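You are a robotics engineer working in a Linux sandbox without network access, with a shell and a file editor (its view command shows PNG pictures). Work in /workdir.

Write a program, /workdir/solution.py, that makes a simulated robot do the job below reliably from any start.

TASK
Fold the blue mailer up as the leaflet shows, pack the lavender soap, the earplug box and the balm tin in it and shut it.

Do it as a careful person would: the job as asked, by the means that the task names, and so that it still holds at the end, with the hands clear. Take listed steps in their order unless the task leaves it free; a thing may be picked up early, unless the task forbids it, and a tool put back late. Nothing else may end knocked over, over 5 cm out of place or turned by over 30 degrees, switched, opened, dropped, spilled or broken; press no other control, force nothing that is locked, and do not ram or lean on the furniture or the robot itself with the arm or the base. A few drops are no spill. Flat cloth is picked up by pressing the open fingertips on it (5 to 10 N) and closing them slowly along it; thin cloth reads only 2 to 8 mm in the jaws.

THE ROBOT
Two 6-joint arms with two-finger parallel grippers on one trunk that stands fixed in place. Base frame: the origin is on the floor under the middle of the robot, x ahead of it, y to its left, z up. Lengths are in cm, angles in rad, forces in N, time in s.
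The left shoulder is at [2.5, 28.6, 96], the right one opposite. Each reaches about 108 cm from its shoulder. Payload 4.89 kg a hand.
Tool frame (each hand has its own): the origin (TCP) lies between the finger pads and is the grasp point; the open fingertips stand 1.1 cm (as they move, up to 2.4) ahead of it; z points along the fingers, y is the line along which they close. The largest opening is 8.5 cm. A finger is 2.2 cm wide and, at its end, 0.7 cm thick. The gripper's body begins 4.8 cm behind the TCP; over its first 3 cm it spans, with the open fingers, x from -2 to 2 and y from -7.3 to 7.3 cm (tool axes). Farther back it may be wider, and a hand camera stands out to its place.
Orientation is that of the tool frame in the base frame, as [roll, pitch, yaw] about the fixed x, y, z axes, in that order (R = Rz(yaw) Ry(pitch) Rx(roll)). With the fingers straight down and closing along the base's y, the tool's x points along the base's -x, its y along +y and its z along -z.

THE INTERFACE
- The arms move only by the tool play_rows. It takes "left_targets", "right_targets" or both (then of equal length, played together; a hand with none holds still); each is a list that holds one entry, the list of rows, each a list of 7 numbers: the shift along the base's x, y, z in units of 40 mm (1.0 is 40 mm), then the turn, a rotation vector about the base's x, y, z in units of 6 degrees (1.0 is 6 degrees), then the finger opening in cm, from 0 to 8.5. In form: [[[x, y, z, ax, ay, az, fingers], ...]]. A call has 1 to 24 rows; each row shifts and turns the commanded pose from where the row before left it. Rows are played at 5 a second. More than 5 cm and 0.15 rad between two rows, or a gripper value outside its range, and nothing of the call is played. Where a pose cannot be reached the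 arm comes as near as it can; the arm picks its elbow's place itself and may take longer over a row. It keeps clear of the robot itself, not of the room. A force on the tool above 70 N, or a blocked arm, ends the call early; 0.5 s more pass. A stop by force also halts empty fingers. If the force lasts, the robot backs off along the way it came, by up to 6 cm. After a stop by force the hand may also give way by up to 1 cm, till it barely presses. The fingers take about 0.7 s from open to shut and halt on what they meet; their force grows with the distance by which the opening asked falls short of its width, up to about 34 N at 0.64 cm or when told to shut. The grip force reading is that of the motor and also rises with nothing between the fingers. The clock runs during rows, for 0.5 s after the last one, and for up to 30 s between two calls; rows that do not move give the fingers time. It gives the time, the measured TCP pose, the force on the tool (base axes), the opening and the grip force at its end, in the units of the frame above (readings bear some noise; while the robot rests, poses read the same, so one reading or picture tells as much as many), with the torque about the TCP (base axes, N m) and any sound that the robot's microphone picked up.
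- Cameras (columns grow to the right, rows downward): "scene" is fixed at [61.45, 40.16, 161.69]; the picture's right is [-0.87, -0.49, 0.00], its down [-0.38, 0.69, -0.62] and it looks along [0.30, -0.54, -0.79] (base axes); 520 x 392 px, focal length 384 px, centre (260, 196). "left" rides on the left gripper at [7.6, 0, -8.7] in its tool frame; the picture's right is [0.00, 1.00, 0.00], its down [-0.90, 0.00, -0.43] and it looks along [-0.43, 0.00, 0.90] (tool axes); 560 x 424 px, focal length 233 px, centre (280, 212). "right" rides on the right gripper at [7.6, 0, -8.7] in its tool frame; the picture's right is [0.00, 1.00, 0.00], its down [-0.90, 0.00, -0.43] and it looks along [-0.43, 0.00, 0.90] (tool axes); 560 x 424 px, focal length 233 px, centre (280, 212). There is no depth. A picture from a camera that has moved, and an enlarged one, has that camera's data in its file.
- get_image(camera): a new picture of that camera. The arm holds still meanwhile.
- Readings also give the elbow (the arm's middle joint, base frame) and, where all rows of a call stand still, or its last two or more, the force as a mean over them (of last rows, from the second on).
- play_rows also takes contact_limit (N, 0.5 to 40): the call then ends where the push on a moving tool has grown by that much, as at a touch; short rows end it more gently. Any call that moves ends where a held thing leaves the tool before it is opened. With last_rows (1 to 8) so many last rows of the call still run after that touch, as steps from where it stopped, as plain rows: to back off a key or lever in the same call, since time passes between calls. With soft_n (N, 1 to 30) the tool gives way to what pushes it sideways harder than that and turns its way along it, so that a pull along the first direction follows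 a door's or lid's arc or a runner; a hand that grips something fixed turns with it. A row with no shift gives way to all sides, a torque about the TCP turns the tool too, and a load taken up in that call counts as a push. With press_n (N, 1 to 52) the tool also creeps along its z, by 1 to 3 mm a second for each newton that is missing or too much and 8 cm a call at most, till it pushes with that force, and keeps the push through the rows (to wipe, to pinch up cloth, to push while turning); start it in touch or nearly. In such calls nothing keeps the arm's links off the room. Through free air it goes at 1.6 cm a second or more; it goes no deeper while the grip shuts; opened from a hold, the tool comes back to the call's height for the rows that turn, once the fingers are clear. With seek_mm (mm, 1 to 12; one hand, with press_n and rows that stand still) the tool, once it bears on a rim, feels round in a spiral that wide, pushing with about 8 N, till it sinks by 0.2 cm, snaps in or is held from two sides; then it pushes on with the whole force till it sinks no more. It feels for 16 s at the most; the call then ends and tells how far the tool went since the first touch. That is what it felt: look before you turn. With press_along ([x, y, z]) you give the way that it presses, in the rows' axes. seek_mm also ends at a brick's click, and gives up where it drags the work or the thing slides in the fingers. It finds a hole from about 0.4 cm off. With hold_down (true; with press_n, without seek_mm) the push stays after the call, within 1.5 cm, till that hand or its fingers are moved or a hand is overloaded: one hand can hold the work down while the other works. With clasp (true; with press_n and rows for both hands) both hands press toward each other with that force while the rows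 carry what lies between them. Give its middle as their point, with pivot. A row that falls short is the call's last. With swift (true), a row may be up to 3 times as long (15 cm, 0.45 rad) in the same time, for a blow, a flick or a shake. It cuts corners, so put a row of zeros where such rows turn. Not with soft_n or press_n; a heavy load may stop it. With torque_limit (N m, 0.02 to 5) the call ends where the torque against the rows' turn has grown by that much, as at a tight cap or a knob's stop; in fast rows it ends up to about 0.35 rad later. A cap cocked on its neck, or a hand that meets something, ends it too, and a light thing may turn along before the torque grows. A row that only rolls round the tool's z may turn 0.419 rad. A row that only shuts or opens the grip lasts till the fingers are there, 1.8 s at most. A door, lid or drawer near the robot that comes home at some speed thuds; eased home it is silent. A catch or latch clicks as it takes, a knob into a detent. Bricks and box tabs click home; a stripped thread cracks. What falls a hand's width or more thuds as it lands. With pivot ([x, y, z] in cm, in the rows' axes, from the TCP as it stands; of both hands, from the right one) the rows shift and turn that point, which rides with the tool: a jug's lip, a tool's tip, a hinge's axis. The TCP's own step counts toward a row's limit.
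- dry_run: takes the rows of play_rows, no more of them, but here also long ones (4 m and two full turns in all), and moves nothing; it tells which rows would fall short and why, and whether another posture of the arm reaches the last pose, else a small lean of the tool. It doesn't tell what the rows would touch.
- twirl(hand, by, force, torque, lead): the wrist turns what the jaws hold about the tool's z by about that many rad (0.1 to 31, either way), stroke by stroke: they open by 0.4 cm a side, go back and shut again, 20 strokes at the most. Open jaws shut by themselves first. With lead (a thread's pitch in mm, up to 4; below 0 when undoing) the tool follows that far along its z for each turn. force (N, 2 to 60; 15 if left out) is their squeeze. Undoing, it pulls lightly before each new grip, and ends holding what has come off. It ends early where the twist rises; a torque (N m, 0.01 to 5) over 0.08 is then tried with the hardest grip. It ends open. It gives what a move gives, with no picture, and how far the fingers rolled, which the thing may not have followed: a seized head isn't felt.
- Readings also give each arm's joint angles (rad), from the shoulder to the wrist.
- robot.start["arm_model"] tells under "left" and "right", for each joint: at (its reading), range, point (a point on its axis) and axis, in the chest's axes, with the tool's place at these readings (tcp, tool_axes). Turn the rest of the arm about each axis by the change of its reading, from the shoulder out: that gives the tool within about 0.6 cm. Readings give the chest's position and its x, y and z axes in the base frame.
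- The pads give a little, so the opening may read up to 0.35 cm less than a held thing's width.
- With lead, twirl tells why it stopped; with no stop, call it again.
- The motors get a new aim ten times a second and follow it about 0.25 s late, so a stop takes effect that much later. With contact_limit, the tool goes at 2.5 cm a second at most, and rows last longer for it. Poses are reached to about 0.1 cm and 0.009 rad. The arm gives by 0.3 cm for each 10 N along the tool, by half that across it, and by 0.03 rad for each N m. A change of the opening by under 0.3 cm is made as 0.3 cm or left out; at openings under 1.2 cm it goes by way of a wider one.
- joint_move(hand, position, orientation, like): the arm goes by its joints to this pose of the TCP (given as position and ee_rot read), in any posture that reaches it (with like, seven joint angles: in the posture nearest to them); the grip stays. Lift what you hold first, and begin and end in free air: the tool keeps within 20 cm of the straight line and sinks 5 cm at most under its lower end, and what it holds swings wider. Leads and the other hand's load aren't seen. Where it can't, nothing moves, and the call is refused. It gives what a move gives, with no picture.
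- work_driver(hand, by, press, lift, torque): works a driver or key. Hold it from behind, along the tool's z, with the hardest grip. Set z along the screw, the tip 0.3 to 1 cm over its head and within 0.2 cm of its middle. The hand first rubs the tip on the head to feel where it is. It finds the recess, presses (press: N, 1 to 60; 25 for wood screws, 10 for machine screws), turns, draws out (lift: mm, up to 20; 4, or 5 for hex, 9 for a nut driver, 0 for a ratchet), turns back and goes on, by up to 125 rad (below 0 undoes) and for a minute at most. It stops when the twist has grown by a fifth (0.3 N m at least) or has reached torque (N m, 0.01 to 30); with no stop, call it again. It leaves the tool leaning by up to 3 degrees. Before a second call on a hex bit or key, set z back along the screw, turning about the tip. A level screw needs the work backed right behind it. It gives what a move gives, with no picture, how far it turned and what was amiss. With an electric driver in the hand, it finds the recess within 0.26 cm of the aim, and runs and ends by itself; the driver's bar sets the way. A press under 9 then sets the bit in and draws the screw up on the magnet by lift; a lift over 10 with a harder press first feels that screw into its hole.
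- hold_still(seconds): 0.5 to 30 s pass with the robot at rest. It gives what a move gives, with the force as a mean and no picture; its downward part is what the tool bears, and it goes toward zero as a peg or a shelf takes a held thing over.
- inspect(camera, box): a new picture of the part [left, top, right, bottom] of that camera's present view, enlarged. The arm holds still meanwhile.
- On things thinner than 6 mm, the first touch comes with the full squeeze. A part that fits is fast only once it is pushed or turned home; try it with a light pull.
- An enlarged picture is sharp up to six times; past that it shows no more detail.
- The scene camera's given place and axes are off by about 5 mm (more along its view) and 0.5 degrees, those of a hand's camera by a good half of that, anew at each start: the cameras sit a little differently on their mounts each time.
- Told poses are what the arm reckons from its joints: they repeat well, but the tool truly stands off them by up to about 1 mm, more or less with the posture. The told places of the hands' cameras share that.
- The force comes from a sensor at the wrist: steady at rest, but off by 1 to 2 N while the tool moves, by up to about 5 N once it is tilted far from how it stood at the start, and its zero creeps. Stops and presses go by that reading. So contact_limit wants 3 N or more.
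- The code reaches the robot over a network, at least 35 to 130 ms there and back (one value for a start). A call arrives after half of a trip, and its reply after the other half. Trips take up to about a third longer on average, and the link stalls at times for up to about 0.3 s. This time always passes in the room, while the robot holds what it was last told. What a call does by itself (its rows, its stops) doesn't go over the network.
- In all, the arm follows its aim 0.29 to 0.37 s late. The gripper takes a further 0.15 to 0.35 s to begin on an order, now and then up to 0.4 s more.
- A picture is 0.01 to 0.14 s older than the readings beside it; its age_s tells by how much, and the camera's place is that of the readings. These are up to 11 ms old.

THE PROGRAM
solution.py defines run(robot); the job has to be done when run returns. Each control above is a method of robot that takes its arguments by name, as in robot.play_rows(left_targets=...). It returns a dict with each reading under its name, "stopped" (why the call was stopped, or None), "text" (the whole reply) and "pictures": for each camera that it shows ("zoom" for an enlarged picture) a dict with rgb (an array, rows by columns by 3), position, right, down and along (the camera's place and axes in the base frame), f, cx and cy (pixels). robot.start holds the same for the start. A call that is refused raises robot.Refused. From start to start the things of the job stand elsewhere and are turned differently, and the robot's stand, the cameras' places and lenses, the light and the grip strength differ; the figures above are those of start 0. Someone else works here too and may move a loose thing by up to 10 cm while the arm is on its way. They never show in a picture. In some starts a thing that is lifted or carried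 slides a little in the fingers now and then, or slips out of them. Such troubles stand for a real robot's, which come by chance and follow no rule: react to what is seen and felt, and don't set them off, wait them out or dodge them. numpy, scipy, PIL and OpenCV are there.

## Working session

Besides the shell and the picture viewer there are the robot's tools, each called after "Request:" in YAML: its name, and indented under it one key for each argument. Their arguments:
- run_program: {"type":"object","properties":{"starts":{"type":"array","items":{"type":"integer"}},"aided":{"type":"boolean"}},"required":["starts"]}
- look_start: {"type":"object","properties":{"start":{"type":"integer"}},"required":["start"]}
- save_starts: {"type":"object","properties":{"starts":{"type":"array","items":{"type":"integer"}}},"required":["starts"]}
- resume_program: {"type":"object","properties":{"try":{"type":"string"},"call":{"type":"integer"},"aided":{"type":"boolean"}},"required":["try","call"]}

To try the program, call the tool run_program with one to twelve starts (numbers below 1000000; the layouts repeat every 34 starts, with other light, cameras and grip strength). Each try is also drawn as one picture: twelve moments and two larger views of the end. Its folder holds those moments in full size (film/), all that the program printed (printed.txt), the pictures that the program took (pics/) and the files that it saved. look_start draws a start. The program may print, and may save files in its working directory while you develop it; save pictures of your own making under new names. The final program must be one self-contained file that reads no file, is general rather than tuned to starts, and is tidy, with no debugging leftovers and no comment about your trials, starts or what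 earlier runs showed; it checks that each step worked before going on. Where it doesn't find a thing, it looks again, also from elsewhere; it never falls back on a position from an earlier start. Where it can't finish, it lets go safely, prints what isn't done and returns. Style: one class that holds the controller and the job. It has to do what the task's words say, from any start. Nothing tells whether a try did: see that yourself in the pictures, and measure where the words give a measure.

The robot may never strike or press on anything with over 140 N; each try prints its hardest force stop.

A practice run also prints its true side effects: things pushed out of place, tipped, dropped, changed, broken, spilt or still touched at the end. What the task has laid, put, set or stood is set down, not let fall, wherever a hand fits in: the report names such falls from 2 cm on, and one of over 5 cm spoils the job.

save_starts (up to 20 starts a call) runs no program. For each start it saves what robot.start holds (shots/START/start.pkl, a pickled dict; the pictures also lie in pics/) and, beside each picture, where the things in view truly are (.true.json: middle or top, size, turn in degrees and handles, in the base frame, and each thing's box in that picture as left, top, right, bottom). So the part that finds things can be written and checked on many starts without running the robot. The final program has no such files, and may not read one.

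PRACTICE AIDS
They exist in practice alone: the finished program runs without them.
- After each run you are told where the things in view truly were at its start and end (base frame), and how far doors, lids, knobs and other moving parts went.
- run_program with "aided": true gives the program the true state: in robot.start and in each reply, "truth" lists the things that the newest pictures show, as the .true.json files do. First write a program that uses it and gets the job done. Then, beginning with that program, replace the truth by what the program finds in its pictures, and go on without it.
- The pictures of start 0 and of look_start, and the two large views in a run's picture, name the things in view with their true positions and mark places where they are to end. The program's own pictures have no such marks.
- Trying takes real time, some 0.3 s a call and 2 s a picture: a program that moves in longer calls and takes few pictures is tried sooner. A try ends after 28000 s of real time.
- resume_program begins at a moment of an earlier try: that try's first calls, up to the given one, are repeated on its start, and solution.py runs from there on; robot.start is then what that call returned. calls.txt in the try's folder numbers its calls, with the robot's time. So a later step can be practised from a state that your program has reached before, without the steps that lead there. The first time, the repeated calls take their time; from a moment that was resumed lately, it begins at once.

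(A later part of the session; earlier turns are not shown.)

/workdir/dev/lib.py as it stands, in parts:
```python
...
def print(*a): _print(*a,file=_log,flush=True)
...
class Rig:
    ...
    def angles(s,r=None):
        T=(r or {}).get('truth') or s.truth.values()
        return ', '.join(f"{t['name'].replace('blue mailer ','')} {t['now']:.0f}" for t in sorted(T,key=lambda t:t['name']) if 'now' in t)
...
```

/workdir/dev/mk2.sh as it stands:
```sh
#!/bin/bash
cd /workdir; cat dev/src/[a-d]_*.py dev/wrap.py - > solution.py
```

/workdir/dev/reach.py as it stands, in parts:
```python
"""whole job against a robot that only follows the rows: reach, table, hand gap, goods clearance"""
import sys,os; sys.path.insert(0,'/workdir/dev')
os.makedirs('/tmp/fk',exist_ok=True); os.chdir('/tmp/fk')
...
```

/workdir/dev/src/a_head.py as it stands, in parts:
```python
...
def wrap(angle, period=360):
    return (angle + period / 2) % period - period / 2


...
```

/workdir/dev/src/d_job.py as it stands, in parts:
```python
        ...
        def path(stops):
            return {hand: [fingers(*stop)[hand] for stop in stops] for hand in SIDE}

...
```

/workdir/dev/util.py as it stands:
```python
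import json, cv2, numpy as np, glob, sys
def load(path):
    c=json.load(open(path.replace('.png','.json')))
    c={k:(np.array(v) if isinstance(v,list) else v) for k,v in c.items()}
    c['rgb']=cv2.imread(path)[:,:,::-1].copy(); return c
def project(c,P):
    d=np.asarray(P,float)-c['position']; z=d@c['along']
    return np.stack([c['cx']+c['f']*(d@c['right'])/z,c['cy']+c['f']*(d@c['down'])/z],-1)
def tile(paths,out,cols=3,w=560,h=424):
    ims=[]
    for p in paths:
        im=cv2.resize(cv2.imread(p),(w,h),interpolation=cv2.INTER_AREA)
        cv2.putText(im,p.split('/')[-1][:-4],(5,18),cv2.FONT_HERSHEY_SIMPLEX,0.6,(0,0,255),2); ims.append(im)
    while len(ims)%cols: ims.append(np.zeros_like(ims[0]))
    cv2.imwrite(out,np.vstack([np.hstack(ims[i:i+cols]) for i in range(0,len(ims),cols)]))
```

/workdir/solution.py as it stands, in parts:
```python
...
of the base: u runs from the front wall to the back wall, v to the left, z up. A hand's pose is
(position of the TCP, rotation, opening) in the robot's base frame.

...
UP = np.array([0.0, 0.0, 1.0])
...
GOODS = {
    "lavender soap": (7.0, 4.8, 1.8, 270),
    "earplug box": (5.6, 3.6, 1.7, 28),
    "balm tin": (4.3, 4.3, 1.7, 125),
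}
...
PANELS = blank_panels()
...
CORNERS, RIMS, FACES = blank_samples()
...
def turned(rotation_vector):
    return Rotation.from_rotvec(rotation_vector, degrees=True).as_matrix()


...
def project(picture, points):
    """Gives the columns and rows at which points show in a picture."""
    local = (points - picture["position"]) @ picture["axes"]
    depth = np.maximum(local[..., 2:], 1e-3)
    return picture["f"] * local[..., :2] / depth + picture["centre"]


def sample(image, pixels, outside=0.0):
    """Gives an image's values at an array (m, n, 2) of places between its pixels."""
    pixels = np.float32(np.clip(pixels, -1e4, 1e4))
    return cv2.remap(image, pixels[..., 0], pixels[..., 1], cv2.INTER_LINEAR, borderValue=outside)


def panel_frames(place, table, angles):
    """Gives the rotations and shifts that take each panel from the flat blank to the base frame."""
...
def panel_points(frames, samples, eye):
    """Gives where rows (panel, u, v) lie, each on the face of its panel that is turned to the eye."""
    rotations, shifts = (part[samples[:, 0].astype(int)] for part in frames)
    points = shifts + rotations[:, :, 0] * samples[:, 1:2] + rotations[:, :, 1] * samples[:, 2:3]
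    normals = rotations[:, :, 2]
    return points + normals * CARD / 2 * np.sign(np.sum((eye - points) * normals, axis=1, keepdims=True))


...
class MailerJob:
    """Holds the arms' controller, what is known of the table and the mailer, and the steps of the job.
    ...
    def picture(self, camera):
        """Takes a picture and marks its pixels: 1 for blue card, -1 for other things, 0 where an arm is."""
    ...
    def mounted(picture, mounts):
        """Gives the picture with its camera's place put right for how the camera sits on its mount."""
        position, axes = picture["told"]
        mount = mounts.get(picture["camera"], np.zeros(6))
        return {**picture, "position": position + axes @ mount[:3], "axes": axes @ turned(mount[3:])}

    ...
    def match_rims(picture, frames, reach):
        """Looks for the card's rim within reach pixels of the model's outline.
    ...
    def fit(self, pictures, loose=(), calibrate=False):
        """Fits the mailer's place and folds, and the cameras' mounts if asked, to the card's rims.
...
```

Request:
run_program:
  starts: [0,3,9,11,12,21,28,29]
  aided: true

```text
start 0: the program ran to its end; ended at 11 s after 12 calls; force stops 0; side effects: none; picture: runs/031_start0/film.png
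truly, at the start (base frame, cm): blue mailer middle [73.2, -20.7, 74.1], turned -59.0 degrees; lavender soap middle [79.3, 15.7, 75.8], turned 108.0 degrees; blue mailer inside top [73.6, -20.5, 74.3], turned -59.0 degrees; earplug box middle [70.9, 12.9, 75.7], turned 108.0 degrees; balm tin middle [92.3, -51.3, 75.7], turned 12.0 degrees; blue mailer right front ear middle [70.9, -34.1, 74.1], turned to -0.0 degrees (shut 90.0, open 0.0); blue mailer front wall middle [65.5, -25.3, 74.1], turned to 0.0 degrees (shut 90.0, open 0.0); blue mailer left inner wall middle [62.7, -3.1, 74.2], turned to -0.0 degrees (shut 90.0, open 0.0); long cork mat middle [75.3, 14.4, 74.4], turned -162.0 degrees; blue mailer left front ear middle [60.3, -16.4, 74.1], turned to -0.0 degrees (shut 90.0, open 0.0); blue mailer right outer wall middle [79.5, -31.1, 74.1], turned to -0.0 degrees (shut 90.0, open 0.0); blue mailer left wall top middle [64.8, -6.6, 74.2], turned to 0.0 degrees (shut 90.0, open 0.0); blue mailer right wall top middle [81.7, -34.7, 74.1], turned to 0.0 degrees (shut 90.0, open 0.0); blue mailer right inner wall middle [83.8, -38.2, 74.1], turned to 0.0 degrees (shut 90.0, open 0.0); blue mailer left outer wall middle [67.0, -10.2, 74.2], turned to 0.0 degrees (shut 90.0, open 0.0)
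truly, at the end (base frame, cm): blue mailer middle [73.2, -20.7, 74.1], turned -59.0 degrees; lavender soap middle [79.3, 15.7, 75.8], turned 108.0 degrees; blue mailer inside top [73.6, -20.5, 74.3], turned -59.0 degrees; earplug box middle [70.9, 12.9, 75.7], turned 108.0 degrees; balm tin middle [92.3, -51.3, 75.7], turned 12.0 degrees; long cork mat middle [75.3, 14.4, 74.4], turned -162.0 degrees; blue mailer left inner wall middle [62.7, -3.1, 74.2], turned to -0.0 degrees (shut 90.0, open 0.0); blue mailer right front ear middle [70.9, -34.1, 74.1], turned to -0.0 degrees (shut 90.0, open 0.0); blue mailer left back ear middle [75.5, -7.3, 74.1], turned to 0.0 degrees (shut 90.0, open 0.0); blue mailer left wall top middle [64.8, -6.6, 74.2], turned to 0.0 degrees (shut 90.0, open 0.0); blue mailer right inner wall middle [83.8, -38.2, 74.1], turned to 0.0 degrees (shut 90.0, open 0.0); blue mailer left lid wing middle [83.3, -3.0, 74.1], turned to 0.0 degrees (shut 90.0, open 0.0); blue mailer right wall top middle [81.7, -34.7, 74.1], turned to 0.0 degrees (shut 90.0, open 0.0); blue mailer left outer wall middle [67.0, -10.2, 74.2], turned to 0.0 degrees (shut 90.0, open 0.0); blue mailer right outer wall middle [79.5, -31.1, 74.1], turned to -0.0 degrees (shut 90.0, open 0.0); small cork mat middle [92.3, -51.3, 74.4], turned 102.0 degrees
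truly, parts that move: blue mailer right front ear turns from 90 (shut) to 0 (open) degrees: -0 at the start, -0 to -0 on the way, -0 at the end; blue mailer front wall turns from 90 (shut) to 0 (open) degrees: 0 at the start, 0 to 0 on the way, 0 at the end; blue mailer left inner wall turns from 90 (shut) to 0 (open) degrees: -0 at the start, -0 to -0 on the way, -0 at the end; blue mailer left front ear turns from 90 (shut) to 0 (open) degrees: -0 at the start, -0 to -0 on the way, -0 at the end; blue mailer right outer wall turns from 90 (shut) to 0 (open) degrees: -0 at the start, -0 to -0 on the way, -0 at the end; blue mailer left wall top turns from 90 (shut) to 0 (open) degrees: 0 at the start, 0 to 0 on the way, 0 at the end; blue mailer right wall top turns from 90 (shut) to 0 (open) degrees: 0 at the start, 0 to 0 on the way, 0 at the end; blue mailer right inner wall turns from 90 (shut) to 0 (open) degrees: 0 at the start, 0 to 0 on the way, 0 at the end

start 3: the program ran to its end; ended at 12 s after 12 calls; force stops 0; side effects: none; picture: runs/031_start3/film.png
truly, at the start (base frame, cm): blue mailer middle [74.8, -8.2, 74.1], turned -75.0 degrees; lavender soap middle [65.5, 20.4, 75.8], turned -73.0 degrees; blue mailer inside top [75.2, -8.1, 74.3], turned -75.0 degrees; earplug box middle [73.9, 23.0, 75.7], turned -73.0 degrees; balm tin middle [79.3, -50.1, 75.7], turned -36.0 degrees; long cork mat middle [69.5, 21.7, 74.4], turned 17.0 degrees; blue mailer left inner wall middle [69.3, 11.5, 74.2], turned to -0.0 degrees (shut 90.0, open 0.0); blue mailer right front ear middle [69.0, -20.5, 74.1], turned to -0.0 degrees (shut 90.0, open 0.0); blue mailer right inner wall middle [80.2, -28.0, 74.1], turned to 0.0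 degrees (shut 90.0, open 0.0); blue mailer right wall top middle [79.1, -24.0, 74.1], turned to 0.0 degrees (shut 90.0, open 0.0); blue mailer left wall top middle [70.4, 7.6, 74.2], turned to 0.0 degrees (shut 90.0, open 0.0); blue mailer right outer wall middle [78.0, -20.0, 74.1], turned to -0.0 degrees (shut 90.0, open 0.0); blue mailer left front ear middle [63.5, -0.7, 74.1], turned to -0.0 degrees (shut 90.0, open 0.0); blue mailer left outer wall middle [71.5, 3.5, 74.2], turned to 0.0 degrees (shut 90.0, open 0.0); blue mailer front wall middle [66.1, -10.6, 74.1], turned to 0.0 degrees (shut 90.0, open 0.0); small cork mat middle [79.3, -50.1, 74.4], turned 54.0 degrees
truly, at the end (base frame, cm): blue mailer middle [74.8, -8.2, 74.1], turned -75.0 degrees; lavender soap middle [65.5, 20.4, 75.8], turned -73.0 degrees; blue mailer inside top [75.2, -8.1, 74.3], turned -75.0 degrees; earplug box middle [73.9, 23.0, 75.7], turned -73.0 degrees; balm tin middle [79.3, -50.1, 75.7], turned -36.0 degrees; long cork mat middle [69.5, 21.7, 74.4], turned 17.0 degrees; blue mailer left inner wall middle [69.3, 11.5, 74.2], turned to -0.0 degrees (shut 90.0, open 0.0); blue mailer right inner wall middle [80.2, -28.0, 74.1], turned to 0.0 degrees (shut 90.0, open 0.0); blue mailer left wall top middle [70.4, 7.6, 74.2], turned to 0.0 degrees (shut 90.0, open 0.0); blue mailer right wall top middle [79.1, -24.0, 74.1], turned to 0.0 degrees (shut 90.0, open 0.0); small cork mat middle [79.3, -50.1, 74.4], turned 54.0 degrees; blue mailer right front ear middle [69.0, -20.5, 74.1], turned to -0.0 degrees (shut 90.0, open 0.0); blue mailer left outer wall middle [71.5, 3.5, 74.2], turned to 0.0 degrees (shut 90.0, open 0.0); blue mailer right outer wall middle [78.0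, -20.0, 74.1], turned to -0.0 degrees (shut 90.0, open 0.0); blue mailer left back ear middle [80.6, 4.0, 74.1], turned to 0.0 degrees (shut 90.0, open 0.0); blue mailer left lid wing middle [89.2, 6.1, 74.1], turned to 0.0 degrees (shut 90.0, open 0.0)
truly, parts that move: blue mailer left inner wall turns from 90 (shut) to 0 (open) degrees: -0 at the start, -0 to -0 on the way, -0 at the end; blue mailer right front ear turns from 90 (shut) to 0 (open) degrees: -0 at the start, -0 to -0 on the way, -0 at the end; blue mailer right inner wall turns from 90 (shut) to 0 (open) degrees: 0 at the start, 0 to 0 on the way, 0 at the end; blue mailer right wall top turns from 90 (shut) to 0 (open) degrees: 0 at the start, 0 to 0 on the way, 0 at the end; blue mailer left wall top turns from 90 (shut) to 0 (open) degrees: 0 at the start, 0 to 0 on the way, 0 at the end; blue mailer right outer wall turns from 90 (shut) to 0 (open) degrees: -0 at the start, -0 to -0 on the way, -0 at the end; blue mailer left front ear turns from 90 (shut) to 0 (open) degrees: -0 at the start, -0 to -0 on the way, -0 at the end; blue mailer left outer wall turns from 90 (shut) to 0 (open) degrees: 0 at the start, 0 to 0 on the way, 0 at the end

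start 9: the program ran to its end; ended at 12 s after 12 calls; force stops 0; side effects: none; picture: runs/031_start9/film.png
truly, at the start (base frame, cm): blue mailer middle [75.1, -15.3, 74.1], turned -78.0 degrees; lavender soap middle [85.0, 16.2, 75.8], turned 88.0 degrees; blue mailer inside top [75.5, -15.2, 74.3], turned -78.0 degrees; earplug box middle [76.2, 16.4, 75.7], turned 88.0 degrees; balm tin middle [84.2, -56.5, 75.7], turned -18.0 degrees; blue mailer right front ear middle [68.6, -27.3, 74.1], turned to -0.0 degrees (shut 90.0, open 0.0); blue mailer right inner wall middle [79.5, -35.3, 74.1], turned to 0.0 degrees (shut 90.0, open 0.0); blue mailer right wall top middle [78.6, -31.3, 74.1], turned to 0.0 degrees (shut 90.0, open 0.0); blue mailer right outer wall middle [77.7, -27.2, 74.1], turned to -0.0 degrees (shut 90.0, open 0.0); blue mailer left inner wall middle [70.7, 4.7, 74.2], turned to -0.0 degrees (shut 90.0, open 0.0); long cork mat middle [80.8, 16.3, 74.4], turned 178.0 degrees; blue mailer front wall middle [66.3, -17.3, 74.1], turned to 0.0 degrees (shut 90.0, open 0.0); small cork mat middle [84.2, -56.5, 74.4], turned 72.0 degrees; blue mailer left wall top middle [71.6, 0.7, 74.2], turned to 0.0 degrees (shut 90.0, open 0.0); blue mailer left outer wall middle [72.5, -3.4, 74.2], turned to 0.0 degrees (shut 90.0, open 0.0); blue mailer left front ear middle [64.2, -7.2, 74.1], turned to -0.0 degrees (shut 90.0, open 0.0)
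truly, at the end (base frame, cm): blue mailer middle [75.1, -15.3, 74.1], turned -78.0 degrees; lavender soap middle [85.0, 16.2, 75.8], turned 88.0 degrees; blue mailer inside top [75.5, -15.2, 74.3], turned -78.0 degrees; earplug box middle [76.2, 16.4, 75.7], turned 88.0 degrees; balm tin middle [84.2, -56.5, 75.7], turned -18.0 degrees; long cork mat middle [80.8, 16.3, 74.4], turned 178.0 degrees; blue mailer right inner wall middle [79.5, -35.3, 74.1], turned to 0.0 degrees (shut 90.0, open 0.0); blue mailer right wall top middle [78.6, -31.3, 74.1], turned to 0.0 degrees (shut 90.0, open 0.0); blue mailer left inner wall middle [70.7, 4.7, 74.2], turned to -0.0 degrees (shut 90.0, open 0.0); blue mailer right front ear middle [68.6, -27.3, 74.1], turned to -0.0 degrees (shut 90.0, open 0.0); blue mailer right outer wall middle [77.7, -27.2, 74.1], turned to -0.0 degrees (shut 90.0, open 0.0); blue mailer left wall top middle [71.6, 0.7, 74.2], turned to 0.0 degrees (shut 90.0, open 0.0); blue mailer left outer wall middle [72.5, -3.4, 74.2], turned to 0.0 degrees (shut 90.0, open 0.0); small cork mat middle [84.2, -56.5, 74.4], turned 72.0 degrees; blue mailer left back ear middle [81.5, -3.4, 74.1], turned to 0.0 degrees (shut 90.0, open 0.0); blue mailer right back ear middle [85.9, -23.5, 74.1], turned to -0.0 degrees (shut 90.0, open 0.0)
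truly, parts that move: blue mailer right front ear turns from 90 (shut) to 0 (open) degrees: -0 at the start, -0 to -0 on the way, -0 at the end; blue mailer right inner wall turns from 90 (shut) to 0 (open) degrees: 0 at the start, 0 to 0 on the way, 0 at the end; blue mailer right wall top turns from 90 (shut) to 0 (open) degrees: 0 at the start, 0 to 0 on the way, 0 at the end; blue mailer right outer wall turns from 90 (shut) to 0 (open) degrees: -0 at the start, -0 to -0 on the way, -0 at the end; blue mailer left inner wall turns from 90 (shut) to 0 (open) degrees: -0 at the start, -0 to -0 on the way, -0 at the end; blue mailer front wall turns from 90 (shut) to 0 (open) degrees: 0 at the start, 0 to 0 on the way, 0 at the end; blue mailer left wall top turns from 90 (shut) to 0 (open) degrees: 0 at the start, 0 to 0 on the way, 0 at the end; blue mailer left outer wall turns from 90 (shut) to 0 (open) degrees: 0 at the start, 0 to 0 on the way, 0 at the end

start 11: the program ran to its end; ended at 15 s after 12 calls; force stops 0; side effects: none; picture: runs/031_start11/film.png
truly, at the start (base frame, cm): blue mailer middle [72.5, -37.4, 74.1], turned -41.0 degrees; lavender soap middle [74.5, -5.7, 75.8], turned -17.0 degrees; blue mailer inside top [72.8, -37.1, 74.3], turned -41.0 degrees; earplug box middle [77.1, 2.7, 75.7], turned -17.0 degrees; balm tin middle [73.9, -70.7, 75.7], turned -139.0 degrees; blue mailer left front ear middle [59.0, -37.3, 74.1], turned to -0.0 degrees (shut 90.0, open 0.0); blue mailer front wall middle [66.6, -44.2, 74.1], turned to 0.0 degrees (shut 90.0, open 0.0); blue mailer left wall top middle [60.2, -26.6, 74.2], turned to 0.0 degrees (shut 90.0, open 0.0); blue mailer left inner wall middle [57.1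, -24.0, 74.2], turned to -0.0 degrees (shut 90.0, open 0.0); blue mailer left outer wall middle [63.4, -29.4, 74.2], turned to 0.0 degrees (shut 90.0, open 0.0); blue mailer right front ear middle [74.4, -50.9, 74.1], turned to -0.0 degrees (shut 90.0, open 0.0); blue mailer left back ear middle [70.6, -24.0, 74.1], turned to 0.0 degrees (shut 90.0, open 0.0)
truly, at the end (base frame, cm): blue mailer middle [72.5, -37.4, 74.1], turned -41.0 degrees; lavender soap middle [74.5, -5.7, 75.8], turned -17.0 degrees; blue mailer inside top [72.8, -37.1, 74.3], turned -41.0 degrees; earplug box middle [77.1, 2.7, 75.7], turned -17.0 degrees; balm tin middle [73.9, -70.7, 75.7], turned -139.0 degrees; small cork mat middle [73.9, -70.7, 74.4], turned -49.0 degrees; long cork mat middle [75.8, -1.7, 74.4], turned 73.0 degrees; blue mailer left lid wing middle [76.7, -17.5, 74.1], turned to 0.0 degrees (shut 90.0, open 0.0); blue mailer right front ear middle [74.4, -50.9, 74.1], turned to -0.0 degrees (shut 90.0, open 0.0); blue mailer left back ear middle [70.6, -24.0, 74.1], turned to 0.0 degrees (shut 90.0, open 0.0); blue mailer front wall middle [66.6, -44.2, 74.1], turned to 0.0 degrees (shut 90.0, open 0.0); blue mailer right wall top middle [84.9, -48.2, 74.1], turned to 0.0 degrees (shut 90.0, open 0.0); blue mailer lid middle [84.3, -24.0, 74.1], turned to -0.0 degrees (shut 90.0, open 0.0); blue mailer left inner wall middle [57.1, -24.0, 74.2], turned to -0.0 degrees (shut 90.0, open 0.0); blue mailer right outer wall middle [81.7, -45.5, 74.1], turned to -0.0 degrees (shut 90.0, open 0.0); blue mailer right inner wall middle [87.9, -50.9, 74.1], turned to 0.0 degrees (shut 90.0, open 0.0)
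truly, parts that move: blue mailer left front ear turns from 90 (shut) to 0 (open) degrees: -0 at the start, -0 to -0 on the way, -0 at the end; blue mailer front wall turns from 90 (shut) to 0 (open) degrees: 0 at the start, 0 to 0 on the way, 0 at the end; blue mailer left wall top turns from 90 (shut) to 0 (open) degrees: 0 at the start, 0 to 0 on the way, 0 at the end; blue mailer left inner wall turns from 90 (shut) to 0 (open) degrees: -0 at the start, -0 to -0 on the way, -0 at the end; blue mailer left outer wall turns from 90 (shut) to 0 (open) degrees: 0 at the start, 0 to 0 on the way, 0 at the end; blue mailer right front ear turns from 90 (shut) to 0 (open) degrees: -0 at the start, -0 to -0 on the way, -0 at the end; blue mailer left back ear turns from 90 (shut) to 0 (open) degrees: 0 at the start, 0 to 0 on the way, 0 at the end; blue mailer left lid wing turns from 90 (shut) to 0 (open) degrees: 0 at the start, 0 to 0 on the way, 0 at the end

start 12: the program ran to its end; ended at 12 s after 12 calls; force stops 0; side effects: none; picture: runs/031_start12/film.png
truly, at the start (base frame, cm): blue mailer middle [74.0, -15.3, 74.1], turned -60.0 degrees; lavender soap middle [86.0, 18.9, 75.8], turned 135.0 degrees; blue mailer inside top [74.3, -15.1, 74.3], turned -60.0 degrees; earplug box middle [79.8, 12.7, 75.7], turned 135.0 degrees; balm tin middle [80.2, -53.5, 75.7], turned 134.0 degrees; blue mailer right front ear middle [71.3, -28.6, 74.1], turned to -0.0 degrees (shut 90.0, open 0.0); blue mailer front wall middle [66.2, -19.7, 74.1], turned to 0.0 degrees (shut 90.0, open 0.0); blue mailer right outer wall middle [80.0, -25.9, 74.1], turned to -0.0 degrees (shut 90.0, open 0.0); blue mailer right wall top middle [82.1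, -29.6, 74.1], turned to 0.0 degrees (shut 90.0, open 0.0); blue mailer right inner wall middle [84.1, -33.1, 74.1], turned to 0.0 degrees (shut 90.0, open 0.0); blue mailer left inner wall middle [63.9, 2.5, 74.2], turned to -0.0 degrees (shut 90.0, open 0.0); small cork mat middle [80.2, -53.5, 74.4], turned -136.0 degrees; blue mailer left wall top middle [65.9, -1.0, 74.2], turned to 0.0 degrees (shut 90.0, open 0.0); long cork mat middle [83.1, 15.9, 74.4], turned -135.0 degrees; blue mailer right back ear middle [86.7, -19.9, 74.1], turned to -0.0 degrees (shut 90.0, open 0.0); blue mailer left front ear middle [61.2, -10.7, 74.1], turned to -0.0 degrees (shut 90.0, open 0.0)
truly, at the end (base frame, cm): blue mailer middle [74.0, -15.3, 74.1], turned -60.0 degrees; lavender soap middle [86.0, 18.9, 75.8], turned 135.0 degrees; blue mailer inside top [74.3, -15.1, 74.3], turned -60.0 degrees; earplug box middle [79.8, 12.7, 75.7], turned 135.0 degrees; balm tin middle [80.2, -53.5, 75.7], turned 134.0 degrees; long cork mat middle [83.1, 15.9, 74.4], turned -135.0 degrees; small cork mat middle [80.2, -53.5, 74.4], turned -136.0 degrees; blue mailer left inner wall middle [63.9, 2.5, 74.2], turned to -0.0 degrees (shut 90.0, open 0.0); blue mailer right front ear middle [71.3, -28.6, 74.1], turned to -0.0 degrees (shut 90.0, open 0.0); blue mailer left wall top middle [65.9, -1.0, 74.2], turned to 0.0 degrees (shut 90.0, open 0.0); blue mailer left back ear middle [76.6, -2.0, 74.1], turned to 0.0 degrees (shut 90.0, open 0.0); blue mailer right inner wall middle [84.1, -33.1, 74.1], turned to 0.0 degrees (shut 90.0, open 0.0); blue mailer left lid wing middle [84.5, 2.2, 74.1], turned to 0.0 degrees (shut 90.0, open 0.0); blue mailer right wall top middle [82.1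, -29.6, 74.1], turned to 0.0 degrees (shut 90.0, open 0.0); blue mailer left outer wall middle [68.0, -4.7, 74.2], turned to 0.0 degrees (shut 90.0, open 0.0); blue mailer right outer wall middle [80.0, -25.9, 74.1], turned to -0.0 degrees (shut 90.0, open 0.0)
truly, parts that move: blue mailer right front ear turns from 90 (shut) to 0 (open) degrees: -0 at the start, -0 to -0 on the way, -0 at the end; blue mailer front wall turns from 90 (shut) to 0 (open) degrees: 0 at the start, 0 to 0 on the way, 0 at the end; blue mailer right outer wall turns from 90 (shut) to 0 (open) degrees: -0 at the start, -0 to -0 on the way, -0 at the end; blue mailer right wall top turns from 90 (shut) to 0 (open) degrees: 0 at the start, 0 to 0 on the way, 0 at the end; blue mailer right inner wall turns from 90 (shut) to 0 (open) degrees: 0 at the start, 0 to 0 on the way, 0 at the end; blue mailer left inner wall turns from 90 (shut) to 0 (open) degrees: -0 at the start, -0 to -0 on the way, -0 at the end; blue mailer left wall top turns from 90 (shut) to 0 (open) degrees: 0 at the start, 0 to 0 on the way, 0 at the end; blue mailer right back ear turns from 90 (shut) to 0 (open) degrees: -0 at the start, -0 to -0 on the way, -0 at the end

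start 21: the program ran to its end; ended at 12 s after 12 calls; force stops 0; side effects: none; picture: runs/031_start21/film.png
truly, at the start (base frame, cm): blue mailer middle [72.4, -20.4, 74.1], turned -78.0 degrees; lavender soap middle [92.8, 18.7, 75.8], turned 120.0 degrees; blue mailer inside top [72.8, -20.3, 74.3], turned -78.0 degrees; earplug box middle [85.2, 14.4, 75.7], turned 120.0 degrees; balm tin middle [80.0, -53.2, 75.7], turned -45.0 degrees; blue mailer right inner wall middle [76.5, -40.4, 74.1], turned to 0.0 degrees (shut 90.0, open 0.0); blue mailer right wall top middle [75.7, -36.4, 74.1], turned to 0.0 degrees (shut 90.0, open 0.0); blue mailer right front ear middle [65.8, -32.2, 74.1], turned to -0.0 degrees (shut 90.0, open 0.0); blue mailer right outer wall middle [74.9, -32.3, 74.1], turned to -0.0 degrees (shut 90.0, open 0.0); small cork mat middle [80.0, -53.2, 74.4], turned 45.0 degrees; blue mailer front wall middle [63.6, -22.2, 74.1], turned to -0.0 degrees (shut 90.0, open 0.0); blue mailer right back ear middle [83.1, -28.6, 74.1], turned to -0.0 degrees (shut 90.0, open 0.0); blue mailer left inner wall middle [68.2, -0.3, 74.2], turned to -0.0 degrees (shut 90.0, open 0.0); blue mailer left wall top middle [69.0, -4.3, 74.2], turned to 0.0 degrees (shut 90.0, open 0.0); blue mailer back wall middle [81.2, -18.5, 74.1], turned to -0.0 degrees (shut 90.0, open 0.0); blue mailer right lid wing middle [91.7, -26.6, 74.1], turned to 0.0 degrees (shut 90.0, open 0.0)
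truly, at the end (base frame, cm): blue mailer middle [72.4, -20.4, 74.1], turned -78.0 degrees; lavender soap middle [92.8, 18.7, 75.8], turned 120.0 degrees; blue mailer inside top [72.8, -20.3, 74.3], turned -78.0 degrees; earplug box middle [85.2, 14.4, 75.7], turned 120.0 degrees; balm tin middle [80.0, -53.2, 75.7], turned -45.0 degrees; blue mailer left inner wall middle [68.2, -0.3, 74.2], turned to -0.0 degrees (shut 90.0, open 0.0); small cork mat middle [80.0, -53.2, 74.4], turned 45.0 degrees; blue mailer right inner wall middle [76.5, -40.4, 74.1], turned to 0.0 degrees (shut 90.0, open 0.0); blue mailer left wall top middle [69.0, -4.3, 74.2], turned to 0.0 degrees (shut 90.0, open 0.0); blue mailer right wall top middle [75.7, -36.4, 74.1], turned to 0.0 degrees (shut 90.0, open 0.0); blue mailer left outer wall middle [69.9, -8.4, 74.2], turned to 0.0 degrees (shut 90.0, open 0.0); blue mailer right front ear middle [65.8, -32.2, 74.1], turned to -0.0 degrees (shut 90.0, open 0.0); blue mailer right outer wall middle [74.9, -32.3, 74.1], turned to -0.0 degrees (shut 90.0, open 0.0); blue mailer left back ear middle [78.9, -8.5, 74.1], turned to 0.0 degrees (shut 90.0, open 0.0); blue mailer left front ear middle [61.6, -12.1, 74.1], turned to -0.0 degrees (shut 90.0, open 0.0); long cork mat middle [89.2, 16.6, 74.4], turned -150.0 degrees
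truly, parts that move: blue mailer right inner wall turns from 90 (shut) to 0 (open) degrees: 0 at the start, 0 to 0 on the way, 0 at the end; blue mailer right wall top turns from 90 (shut) to 0 (open) degrees: 0 at the start, 0 to 0 on the way, 0 at the end; blue mailer right front ear turns from 90 (shut) to 0 (open) degrees: -0 at the start, -0 to -0 on the way, -0 at the end; blue mailer right outer wall turns from 90 (shut) to 0 (open) degrees: -0 at the start, -0 to -0 on the way, -0 at the end; blue mailer front wall turns from 90 (shut) to 0 (open) degrees: -0 at the start, -0 to -0 on the way, -0 at the end; blue mailer right back ear turns from 90 (shut) to 0 (open) degrees: -0 at the start, -0 to -0 on the way, -0 at the end; blue mailer left inner wall turns from 90 (shut) to 0 (open) degrees: -0 at the start, -0 to -0 on the way, -0 at the end; blue mailer left wall top turns from 90 (shut) to 0 (open) degrees: 0 at the start, 0 to 0 on the way, 0 at the end

start 28: the program ran to its end; ended at 11 s after 12 calls; force stops 0; side effects: none; picture: runs/031_start28/film.png
truly, at the start (base frame, cm): blue mailer middle [75.6, -5.3, 74.1], turned -118.0 degrees; lavender soap middle [74.4, 30.2, 75.8], turned -108.0 degrees; blue mailer inside top [76.0, -5.5, 74.3], turned -118.0 degrees; earplug box middle [82.7, 27.5, 75.7], turned -108.0 degrees; balm tin middle [80.6, -36.1, 75.7], turned -40.0 degrees; blue mailer right inner wall middle [66.1, -23.4, 74.1], turned to 0.0 degrees (shut 90.0, open 0.0); blue mailer right wall top middle [68.0, -19.8, 74.1], turned to 0.0 degrees (shut 90.0, open 0.0); long cork mat middle [78.4, 28.9, 74.4], turned -18.0 degrees; blue mailer right outer wall middle [70.0, -16.1, 74.1], turned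 to -0.0 degrees (shut 90.0, open 0.0); small cork mat middle [80.6, -36.1, 74.4], turned 50.0 degrees; blue mailer right front ear middle [63.0, -10.3, 74.1], turned to -0.0 degrees (shut 90.0, open 0.0); blue mailer right back ear middle [78.7, -18.5, 74.1], turned to -0.0 degrees (shut 90.0, open 0.0); blue mailer left front ear middle [72.6, 7.9, 74.1], turned to -0.0 degrees (shut 90.0, open 0.0); blue mailer right lid wing middle [86.7, -22.4, 74.1], turned to 0.0 degrees (shut 90.0, open 0.0); blue mailer left inner wall middle [85.2, 12.9, 74.2], turned to -0.0 degrees (shut 90.0, open 0.0); blue mailer left wall top middle [83.3, 9.2, 74.2], turned to 0.0 degrees (shut 90.0, open 0.0)
truly, at the end (base frame, cm): blue mailer middle [75.6, -5.3, 74.1], turned -118.0 degrees; lavender soap middle [74.4, 30.2, 75.8], turned -108.0 degrees; blue mailer inside top [76.0, -5.5, 74.3], turned -118.0 degrees; earplug box middle [82.7, 27.5, 75.7], turned -108.0 degrees; balm tin middle [80.6, -36.1, 75.7], turned -40.0 degrees; small cork mat middle [80.6, -36.1, 74.4], turned 50.0 degrees; long cork mat middle [78.4, 28.9, 74.4], turned -18.0 degrees; blue mailer right inner wall middle [66.1, -23.4, 74.1], turned to 0.0 degrees (shut 90.0, open 0.0); blue mailer right wall top middle [68.0, -19.8, 74.1], turned to 0.0 degrees (shut 90.0, open 0.0); blue mailer right back ear middle [78.7, -18.5, 74.1], turned to -0.0 degrees (shut 90.0, open 0.0); blue mailer left inner wall middle [85.2, 12.9, 74.2], turned to -0.0 degrees (shut 90.0, open 0.0); blue mailer left front ear middle [72.6, 7.9, 74.1], turned to -0.0 degrees (shut 90.0, open 0.0); blue mailer right lid wing middle [86.7, -22.4, 74.1], turned to 0.0 degrees (shut 90.0, open 0.0); blue mailer left wall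 top middle [83.3, 9.2, 74.2], turned to 0.0 degrees (shut 90.0, open 0.0); blue mailer right outer wall middle [70.0, -16.1, 74.1], turned to -0.0 degrees (shut 90.0, open 0.0); blue mailer left outer wall middle [81.3, 5.5, 74.2], turned to 0.0 degrees (shut 90.0, open 0.0)
truly, parts that move: blue mailer right inner wall turns from 90 (shut) to 0 (open) degrees: 0 at the start, 0 to 0 on the way, 0 at the end; blue mailer right wall top turns from 90 (shut) to 0 (open) degrees: 0 at the start, 0 to 0 on the way, 0 at the end; blue mailer right outer wall turns from 90 (shut) to 0 (open) degrees: -0 at the start, -0 to -0 on the way, -0 at the end; blue mailer right front ear turns from 90 (shut) to 0 (open) degrees: -0 at the start, -0 to -0 on the way, -0 at the end; blue mailer right back ear turns from 90 (shut) to 0 (open) degrees: -0 at the start, -0 to -0 on the way, -0 at the end; blue mailer left front ear turns from 90 (shut) to 0 (open) degrees: -0 at the start, -0 to -0 on the way, -0 at the end; blue mailer right lid wing turns from 90 (shut) to 0 (open) degrees: 0 at the start, 0 to 0 on the way, 0 at the end; blue mailer left inner wall turns from 90 (shut) to 0 (open) degrees: -0 at the start, -0 to -0 on the way, -0 at the end

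start 29: the program ran to its end; ended at 12 s after 12 calls; force stops 0; side effects: none; picture: runs/031_start29/film.png
truly, at the start (base frame, cm): blue mailer middle [70.0, -35.2, 74.1], turned -111.0 degrees; lavender soap middle [85.8, -8.3, 75.8], turned -30.0 degrees; blue mailer inside top [70.4, -35.3, 74.3], turned -111.0 degrees; earplug box middle [90.3, -0.7, 75.7], turned -30.0 degrees; balm tin middle [72.2, -70.6, 75.7], turned 76.0 degrees; blue mailer right inner wall middle [62.7, -54.2, 74.1], turned to 0.0 degrees (shut 90.0, open 0.0); blue mailer right wall top middle [64.1, -50.4, 74.1], turned to 0.0 degrees (shut 90.0, open 0.0); blue mailer right outer wall middle [65.6, -46.5, 74.1], turned to -0.0 degrees (shut 90.0, open 0.0); blue mailer right front ear middle [58.1, -41.5, 74.1], turned to -0.0 degrees (shut 90.0, open 0.0); blue mailer right back ear middle [74.6, -47.9, 74.1], turned to -0.0 degrees (shut 90.0, open 0.0); blue mailer front wall middle [61.7, -31.9, 74.1], turned to 0.0 degrees (shut 90.0, open 0.0); small cork mat middle [72.2, -70.6, 74.4], turned 166.0 degrees; blue mailer right lid wing middle [82.9, -50.9, 74.1], turned to 0.0 degrees (shut 90.0, open 0.0); blue mailer back wall middle [78.5, -38.4, 74.1], turned to -0.0 degrees (shut 90.0, open 0.0); blue mailer lid middle [86.7, -41.6, 74.1], turned to -0.0 degrees (shut 90.0, open 0.0); blue mailer left front ear middle [65.5, -22.4, 74.1], turned to -0.0 degrees (shut 90.0, open 0.0)
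truly, at the end (base frame, cm): blue mailer middle [70.0, -35.2, 74.1], turned -111.0 degrees; lavender soap middle [85.8, -8.3, 75.8], turned -30.0 degrees; blue mailer inside top [70.4, -35.3, 74.3], turned -111.0 degrees; earplug box middle [90.3, -0.7, 75.7], turned -30.0 degrees; balm tin middle [72.2, -70.6, 75.7], turned 76.0 degrees; small cork mat middle [72.2, -70.6, 74.4], turned 166.0 degrees; blue mailer right inner wall middle [62.7, -54.2, 74.1], turned to 0.0 degrees (shut 90.0, open 0.0); blue mailer left inner wall middle [77.4, -16.1, 74.2], turned to -0.0 degrees (shut 90.0, open 0.0); blue mailer right wall top middle [64.1, -50.4, 74.1], turned to 0.0 degrees (shut 90.0, open 0.0); blue mailer left wall top middle [76.0, -19.9, 74.2], turned to 0.0 degrees (shut 90.0, open 0.0); blue mailer left front ear middle [65.5, -22.4, 74.1], turned to -0.0 degrees (shut 90.0, open 0.0); blue mailer left outer wall middle [74.5, -23.8, 74.2], turned to 0.0 degrees (shut 90.0, open 0.0); blue mailer right back ear middle [74.6, -47.9, 74.1], turned to -0.0 degrees (shut 90.0, open 0.0); blue mailer right outer wall middle [65.6, -46.5, 74.1], turned to -0.0 degrees (shut 90.0, open 0.0); blue mailer right lid wing middle [82.9, -50.9, 74.1], turned to 0.0 degrees (shut 90.0, open 0.0); long cork mat middle [88.0, -4.7, 74.4], turned 60.0 degrees
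truly, parts that move: blue mailer right inner wall turns from 90 (shut) to 0 (open) degrees: 0 at the start, 0 to 0 on the way, 0 at the end; blue mailer right wall top turns from 90 (shut) to 0 (open) degrees: 0 at the start, 0 to 0 on the way, 0 at the end; blue mailer right outer wall turns from 90 (shut) to 0 (open) degrees: -0 at the start, -0 to -0 on the way, -0 at the end; blue mailer right front ear turns from 90 (shut) to 0 (open) degrees: -0 at the start, -0 to -0 on the way, -0 at the end; blue mailer right back ear turns from 90 (shut) to 0 (open) degrees: -0 at the start, -0 to -0 on the way, -0 at the end; blue mailer front wall turns from 90 (shut) to 0 (open) degrees: 0 at the start, 0 to 0 on the way, 0 at the end; blue mailer right lid wing turns from 90 (shut) to 0 (open) degrees: 0 at the start, 0 to 0 on the way, 0 at the end; blue mailer back wall turns from 90 (shut) to 0 (open) degrees: -0 at the start, -0 to -0 on the way, -0 at the end
```

```bash
cd /workdir
for d in runs/031_*; do echo $d; cat $d/log.txt; done; python3 - <<'E'
import sys; sys.path.insert(0,'dev')
from util import *
ps=sorted(glob.glob('runs/031_start0/pics/*.png'))[6:]+sorted(glob.glob('runs/031_start11/pics/*.png'))[6:]
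tile(ps,'view/a.png',4,448,339)
E
```

```text
runs/031_start0
#12 t=11 end |  | d -0.0 -0.1 0 | L 2 2 4 w0.00 R 0 -2 0 w0.00
[-0.01 -0.07  0.12] {'left': array([-0.06, -0.02, -0.37,  0.27,  0.13, -0.02]), 'right': array([-0.06, -0.11, -0.14,  0.17, -0.07,  0.02])}
runs/031_start11
#12 t=14 end |  | d -0.1 -0.0 0 | L 2 -2 -3 w0.00 R -0 -3 -2 w0.00
[-0.1  -0.    0.23] {'left': array([ 0.08,  0.17, -0.48, -0.02,  0.1 , -0.14]), 'right': array([ 0.11, -0.06,  0.29,  0.15, -0.35,  0.43])}
runs/031_start12
#12 t=12 end |  | d 0.0 -0.1 1 | L 2 0 -1 w0.00 R 0 -0 -0 w0.00
[ 0.03 -0.1   0.5 ] {'left': array([-0.21,  0.32, -0.04, -0.05,  0.27,  0.29]), 'right': array([ 0.04,  0.  , -0.06,  0.07,  0.26, -0.09])}
runs/031_start21
#12 t=12 end |  | d 0.1 0.0 0 | L -2 -1 3 w0.00 R -1 0 1 w0.00
[0.07 0.01 0.29] {'left': array([ 0.25,  0.43,  0.11,  0.13, -0.03, -0.04]), 'right': array([ 0.17,  0.21,  0.43, -0.08, -0.11,  0.23])}
runs/031_start28
#12 t=11 end |  | d -0.1 0.0 -0 | L -1 -1 2 w0.00 R 4 1 1 w0.00
[-0.08  0.01 -0.36] {'left': array([ 0.27, -0.01,  0.13,  0.09, -0.16,  0.07]), 'right': array([-0.08, -0.2 ,  0.4 ,  0.05,  0.02,  0.14])}
runs/031_start29
#12 t=12 end |  | d 0.0 -0.0 0 | L -0 1 -0 w0.00 R 2 1 -1 w0.00
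[ 0.02 -0.01  0.2 ] {'left': array([-0.43,  0.22, -0.76, -0.08,  0.09, -0.37]), 'right': array([ 0.16,  0.25, -0.47,  0.1 ,  0.02,  0.17])}
runs/031_start3
#12 t=12 end |  | d -0.0 0.1 -0 | L 2 -2 2 w0.00 R -3 -2 1 w0.00
[-0.02  0.09 -0.34] {'left': array([ 0.18,  0.23, -0.1 ,  0.03,  0.11,  0.2 ]), 'right': array([-0.05, -0.42,  0.41,  0.27, -0.07,  0.17])}
runs/031_start9
#12 t=11 end |  | d 0.1 -0.1 -0 | L -1 -1 4 w0.00 R 1 -1 4 w0.00
[ 0.09 -0.05 -0.44] {'left': array([ 0.14, -0.15, -0.14, -0.17,  0.41, -0.01]), 'right': array([-0.18,  0.33, -0.34, -0.26, -0.41,  0.11])}
```

View /workdir/view/a.png

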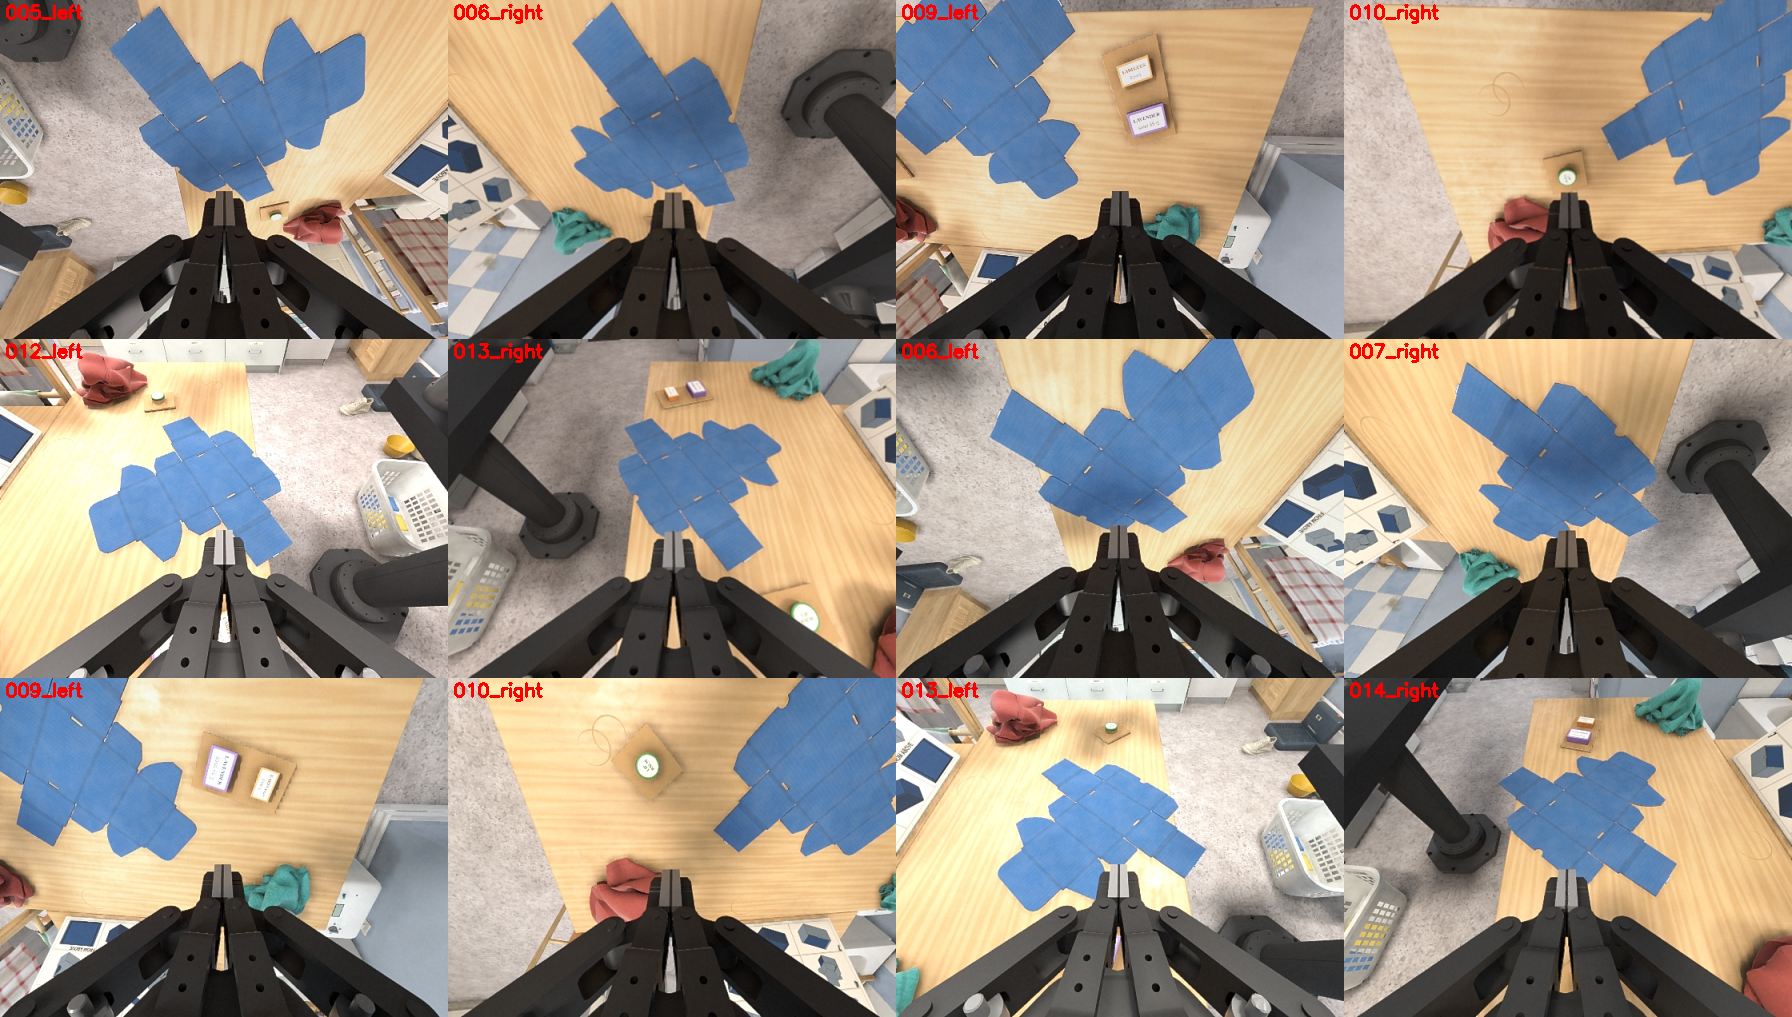

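```bash
cd /workdir && cat > dev/off.py <<'E'
"""offline use of the vision on saved shots"""
import sys,os,glob,pickle; sys.path.insert(0,'/workdir'); sys.path.insert(0,'/workdir/dev')
os.makedirs('/tmp/fk',exist_ok=True); os.chdir('/tmp/fk')
import numpy as np, cv2, solution as S
from solution import *
class Stub:
    def __init__(r,d): r.start=dict(d['reading']); r.d=d
    def get_image(r,camera): return dict(r.d['reading'],pictures={camera:r.d['shot']},text='')
class Off(S.Dev):
    call=S.MailerJob.call
def shots(run): return {int(f[-7:-4]):pickle.load(open(f,'rb')) for f in sorted(glob.glob(f'/workdir/runs/{run}/shot*.pkl'))}
def job(d):
    s=Off(Stub(d)); s.truth=d['truth']; s.place=d['place'].copy(); s.angles=dict(d['angles']); s.mounts=d['mounts']
    for k in ('edge','goods'):
        if k in d: setattr(s,k,d[k])
    return s
def pic(s,d):
    s.robot=Stub(d); return s.picture(d['camera'])
def draw(s,p,reach=3,scale=1):
    fr=panel_frames(s.place,s.table,s.angles.values()); p=s.mounted(p,s.mounts)
    im=np.uint8(p['rgb'][:,:,::-1]*(0.6+0.4*p['free'][...,None])).copy()
    im=cv2.resize(im,None,fx=scale,fy=scale,interpolation=cv2.INTER_CUBIC)
    px=(project(p,panel_points(fr,CORNERS,p['position']))+.5)*scale-.5
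    for i in range(len(PANELS)): cv2.polylines(im,[np.int32(np.clip(px[CORNERS[:,0]==i],-9e3,9e3)*8)],True,(0,255,255),1,cv2.LINE_AA,3)
    r,q,n,due=s.match_rims(p,fr,reach)
    for a in (q+.5)*scale-.5: cv2.circle(im,tuple(np.int32(a*8)),12,(0,0,255),-1,cv2.LINE_AA,3)
    cv2.putText(im,f'{len(r)}/{due}',(5,20),0,0.7,(0,0,255),2)
    return im
def sheet(ims,cols,out='/workdir/view/a.png'):
    ims=list(ims)
    while len(ims)%cols: ims.append(0*ims[0])
    cv2.imwrite(out,np.vstack([np.hstack(ims[i:i+cols]) for i in range(0,len(ims),cols)]))
E
cat > /tmp/g.py <<'E'
import sys; sys.path.insert(0,'/workdir/dev')
from off import *
ims=[]
for n in (0,3,9,11,12,21,28,29):
    D=list(shots(f'031_start{n}').values()); s=job(D[-1]); P=[pic(s,d) for d in D[3:]]
    s.fit(P,calibrate=True); P=[s.mounted(p,s.mounts) for p in P]
    for k,p in (('lavender soap',P[2]),('earplug box',P[2]),('balm tin',P[3])):
        t=s.truth[k]; c=np.array(t['centre']); g=np.arange(-6,6,1/12)+1/24
        R=turned(t['yaw']*UP)
        X=c+UP*0.87+g[None,:,None]*R[:,0]-g[:,None,None]*R[:,1]
        im=sample(p['rgb'],project(p,X)); ims.append(np.uint8(im[:,:,::-1]))
        L,W=GOODS[k][:2]
        d=np.maximum(abs(g[None])-L/2,abs(g[:,None])-W/2) if L>W else np.hypot(g[None],g[:,None])-L/2
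        f=lambda m:' '.join('%3.0f'%v for v in np.median(im[m],axis=0))
        print(n,k[:4],'label',f(d<-0.7),'| border',f((d>-0.3)&(d<-0.1)),'| mat',f((d>0.8)&(d<1.2)),'| wood',np.median(p['rgb'][20:150,150:400].reshape(-1,3),axis=0))
sheet(ims,9)
E
python3 /tmp/g.py
```

```text
Traceback (most recent call last):
  File "/tmp/g.py", line 5, in <module>
    D=list(shots(f'031_start{n}').values()); s=job(D[-1]); P=[pic(s,d) for d in D[3:]]
                                               ~~~^^^^^^^
  File "/workdir/dev/off.py", line 13, in job
    s=Off(Stub(d)); s.truth=d['truth']; s.place=d['place'].copy(); s.angles=dict(d['angles']); s.mounts=d['mounts']
  File "/workdir/solution.py", line 980, in __init__
    super().__init__(robot); s.truth={}; s.n=0; s.shots=[]; s.take(robot.start); s.loud=False
    ~~~~~~~~~~~~~~~~^^^^^^^
  File "/workdir/solution.py", line 236, in __init__
    self.aim = {hand: self.pose(hand) for hand in SIDE}
                      ~~~~~~~~~^^^^^^
  File "/workdir/solution.py", line 257, in pose
    rotation = Rotation.from_euler("xyz", self.reading[f"{hand}_ee_rot"]).as_matrix()
                                          ~~~~~~~~~~~~^^^^^^^^^^^^^^^^^^
KeyError: 'left_ee_rot'
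```

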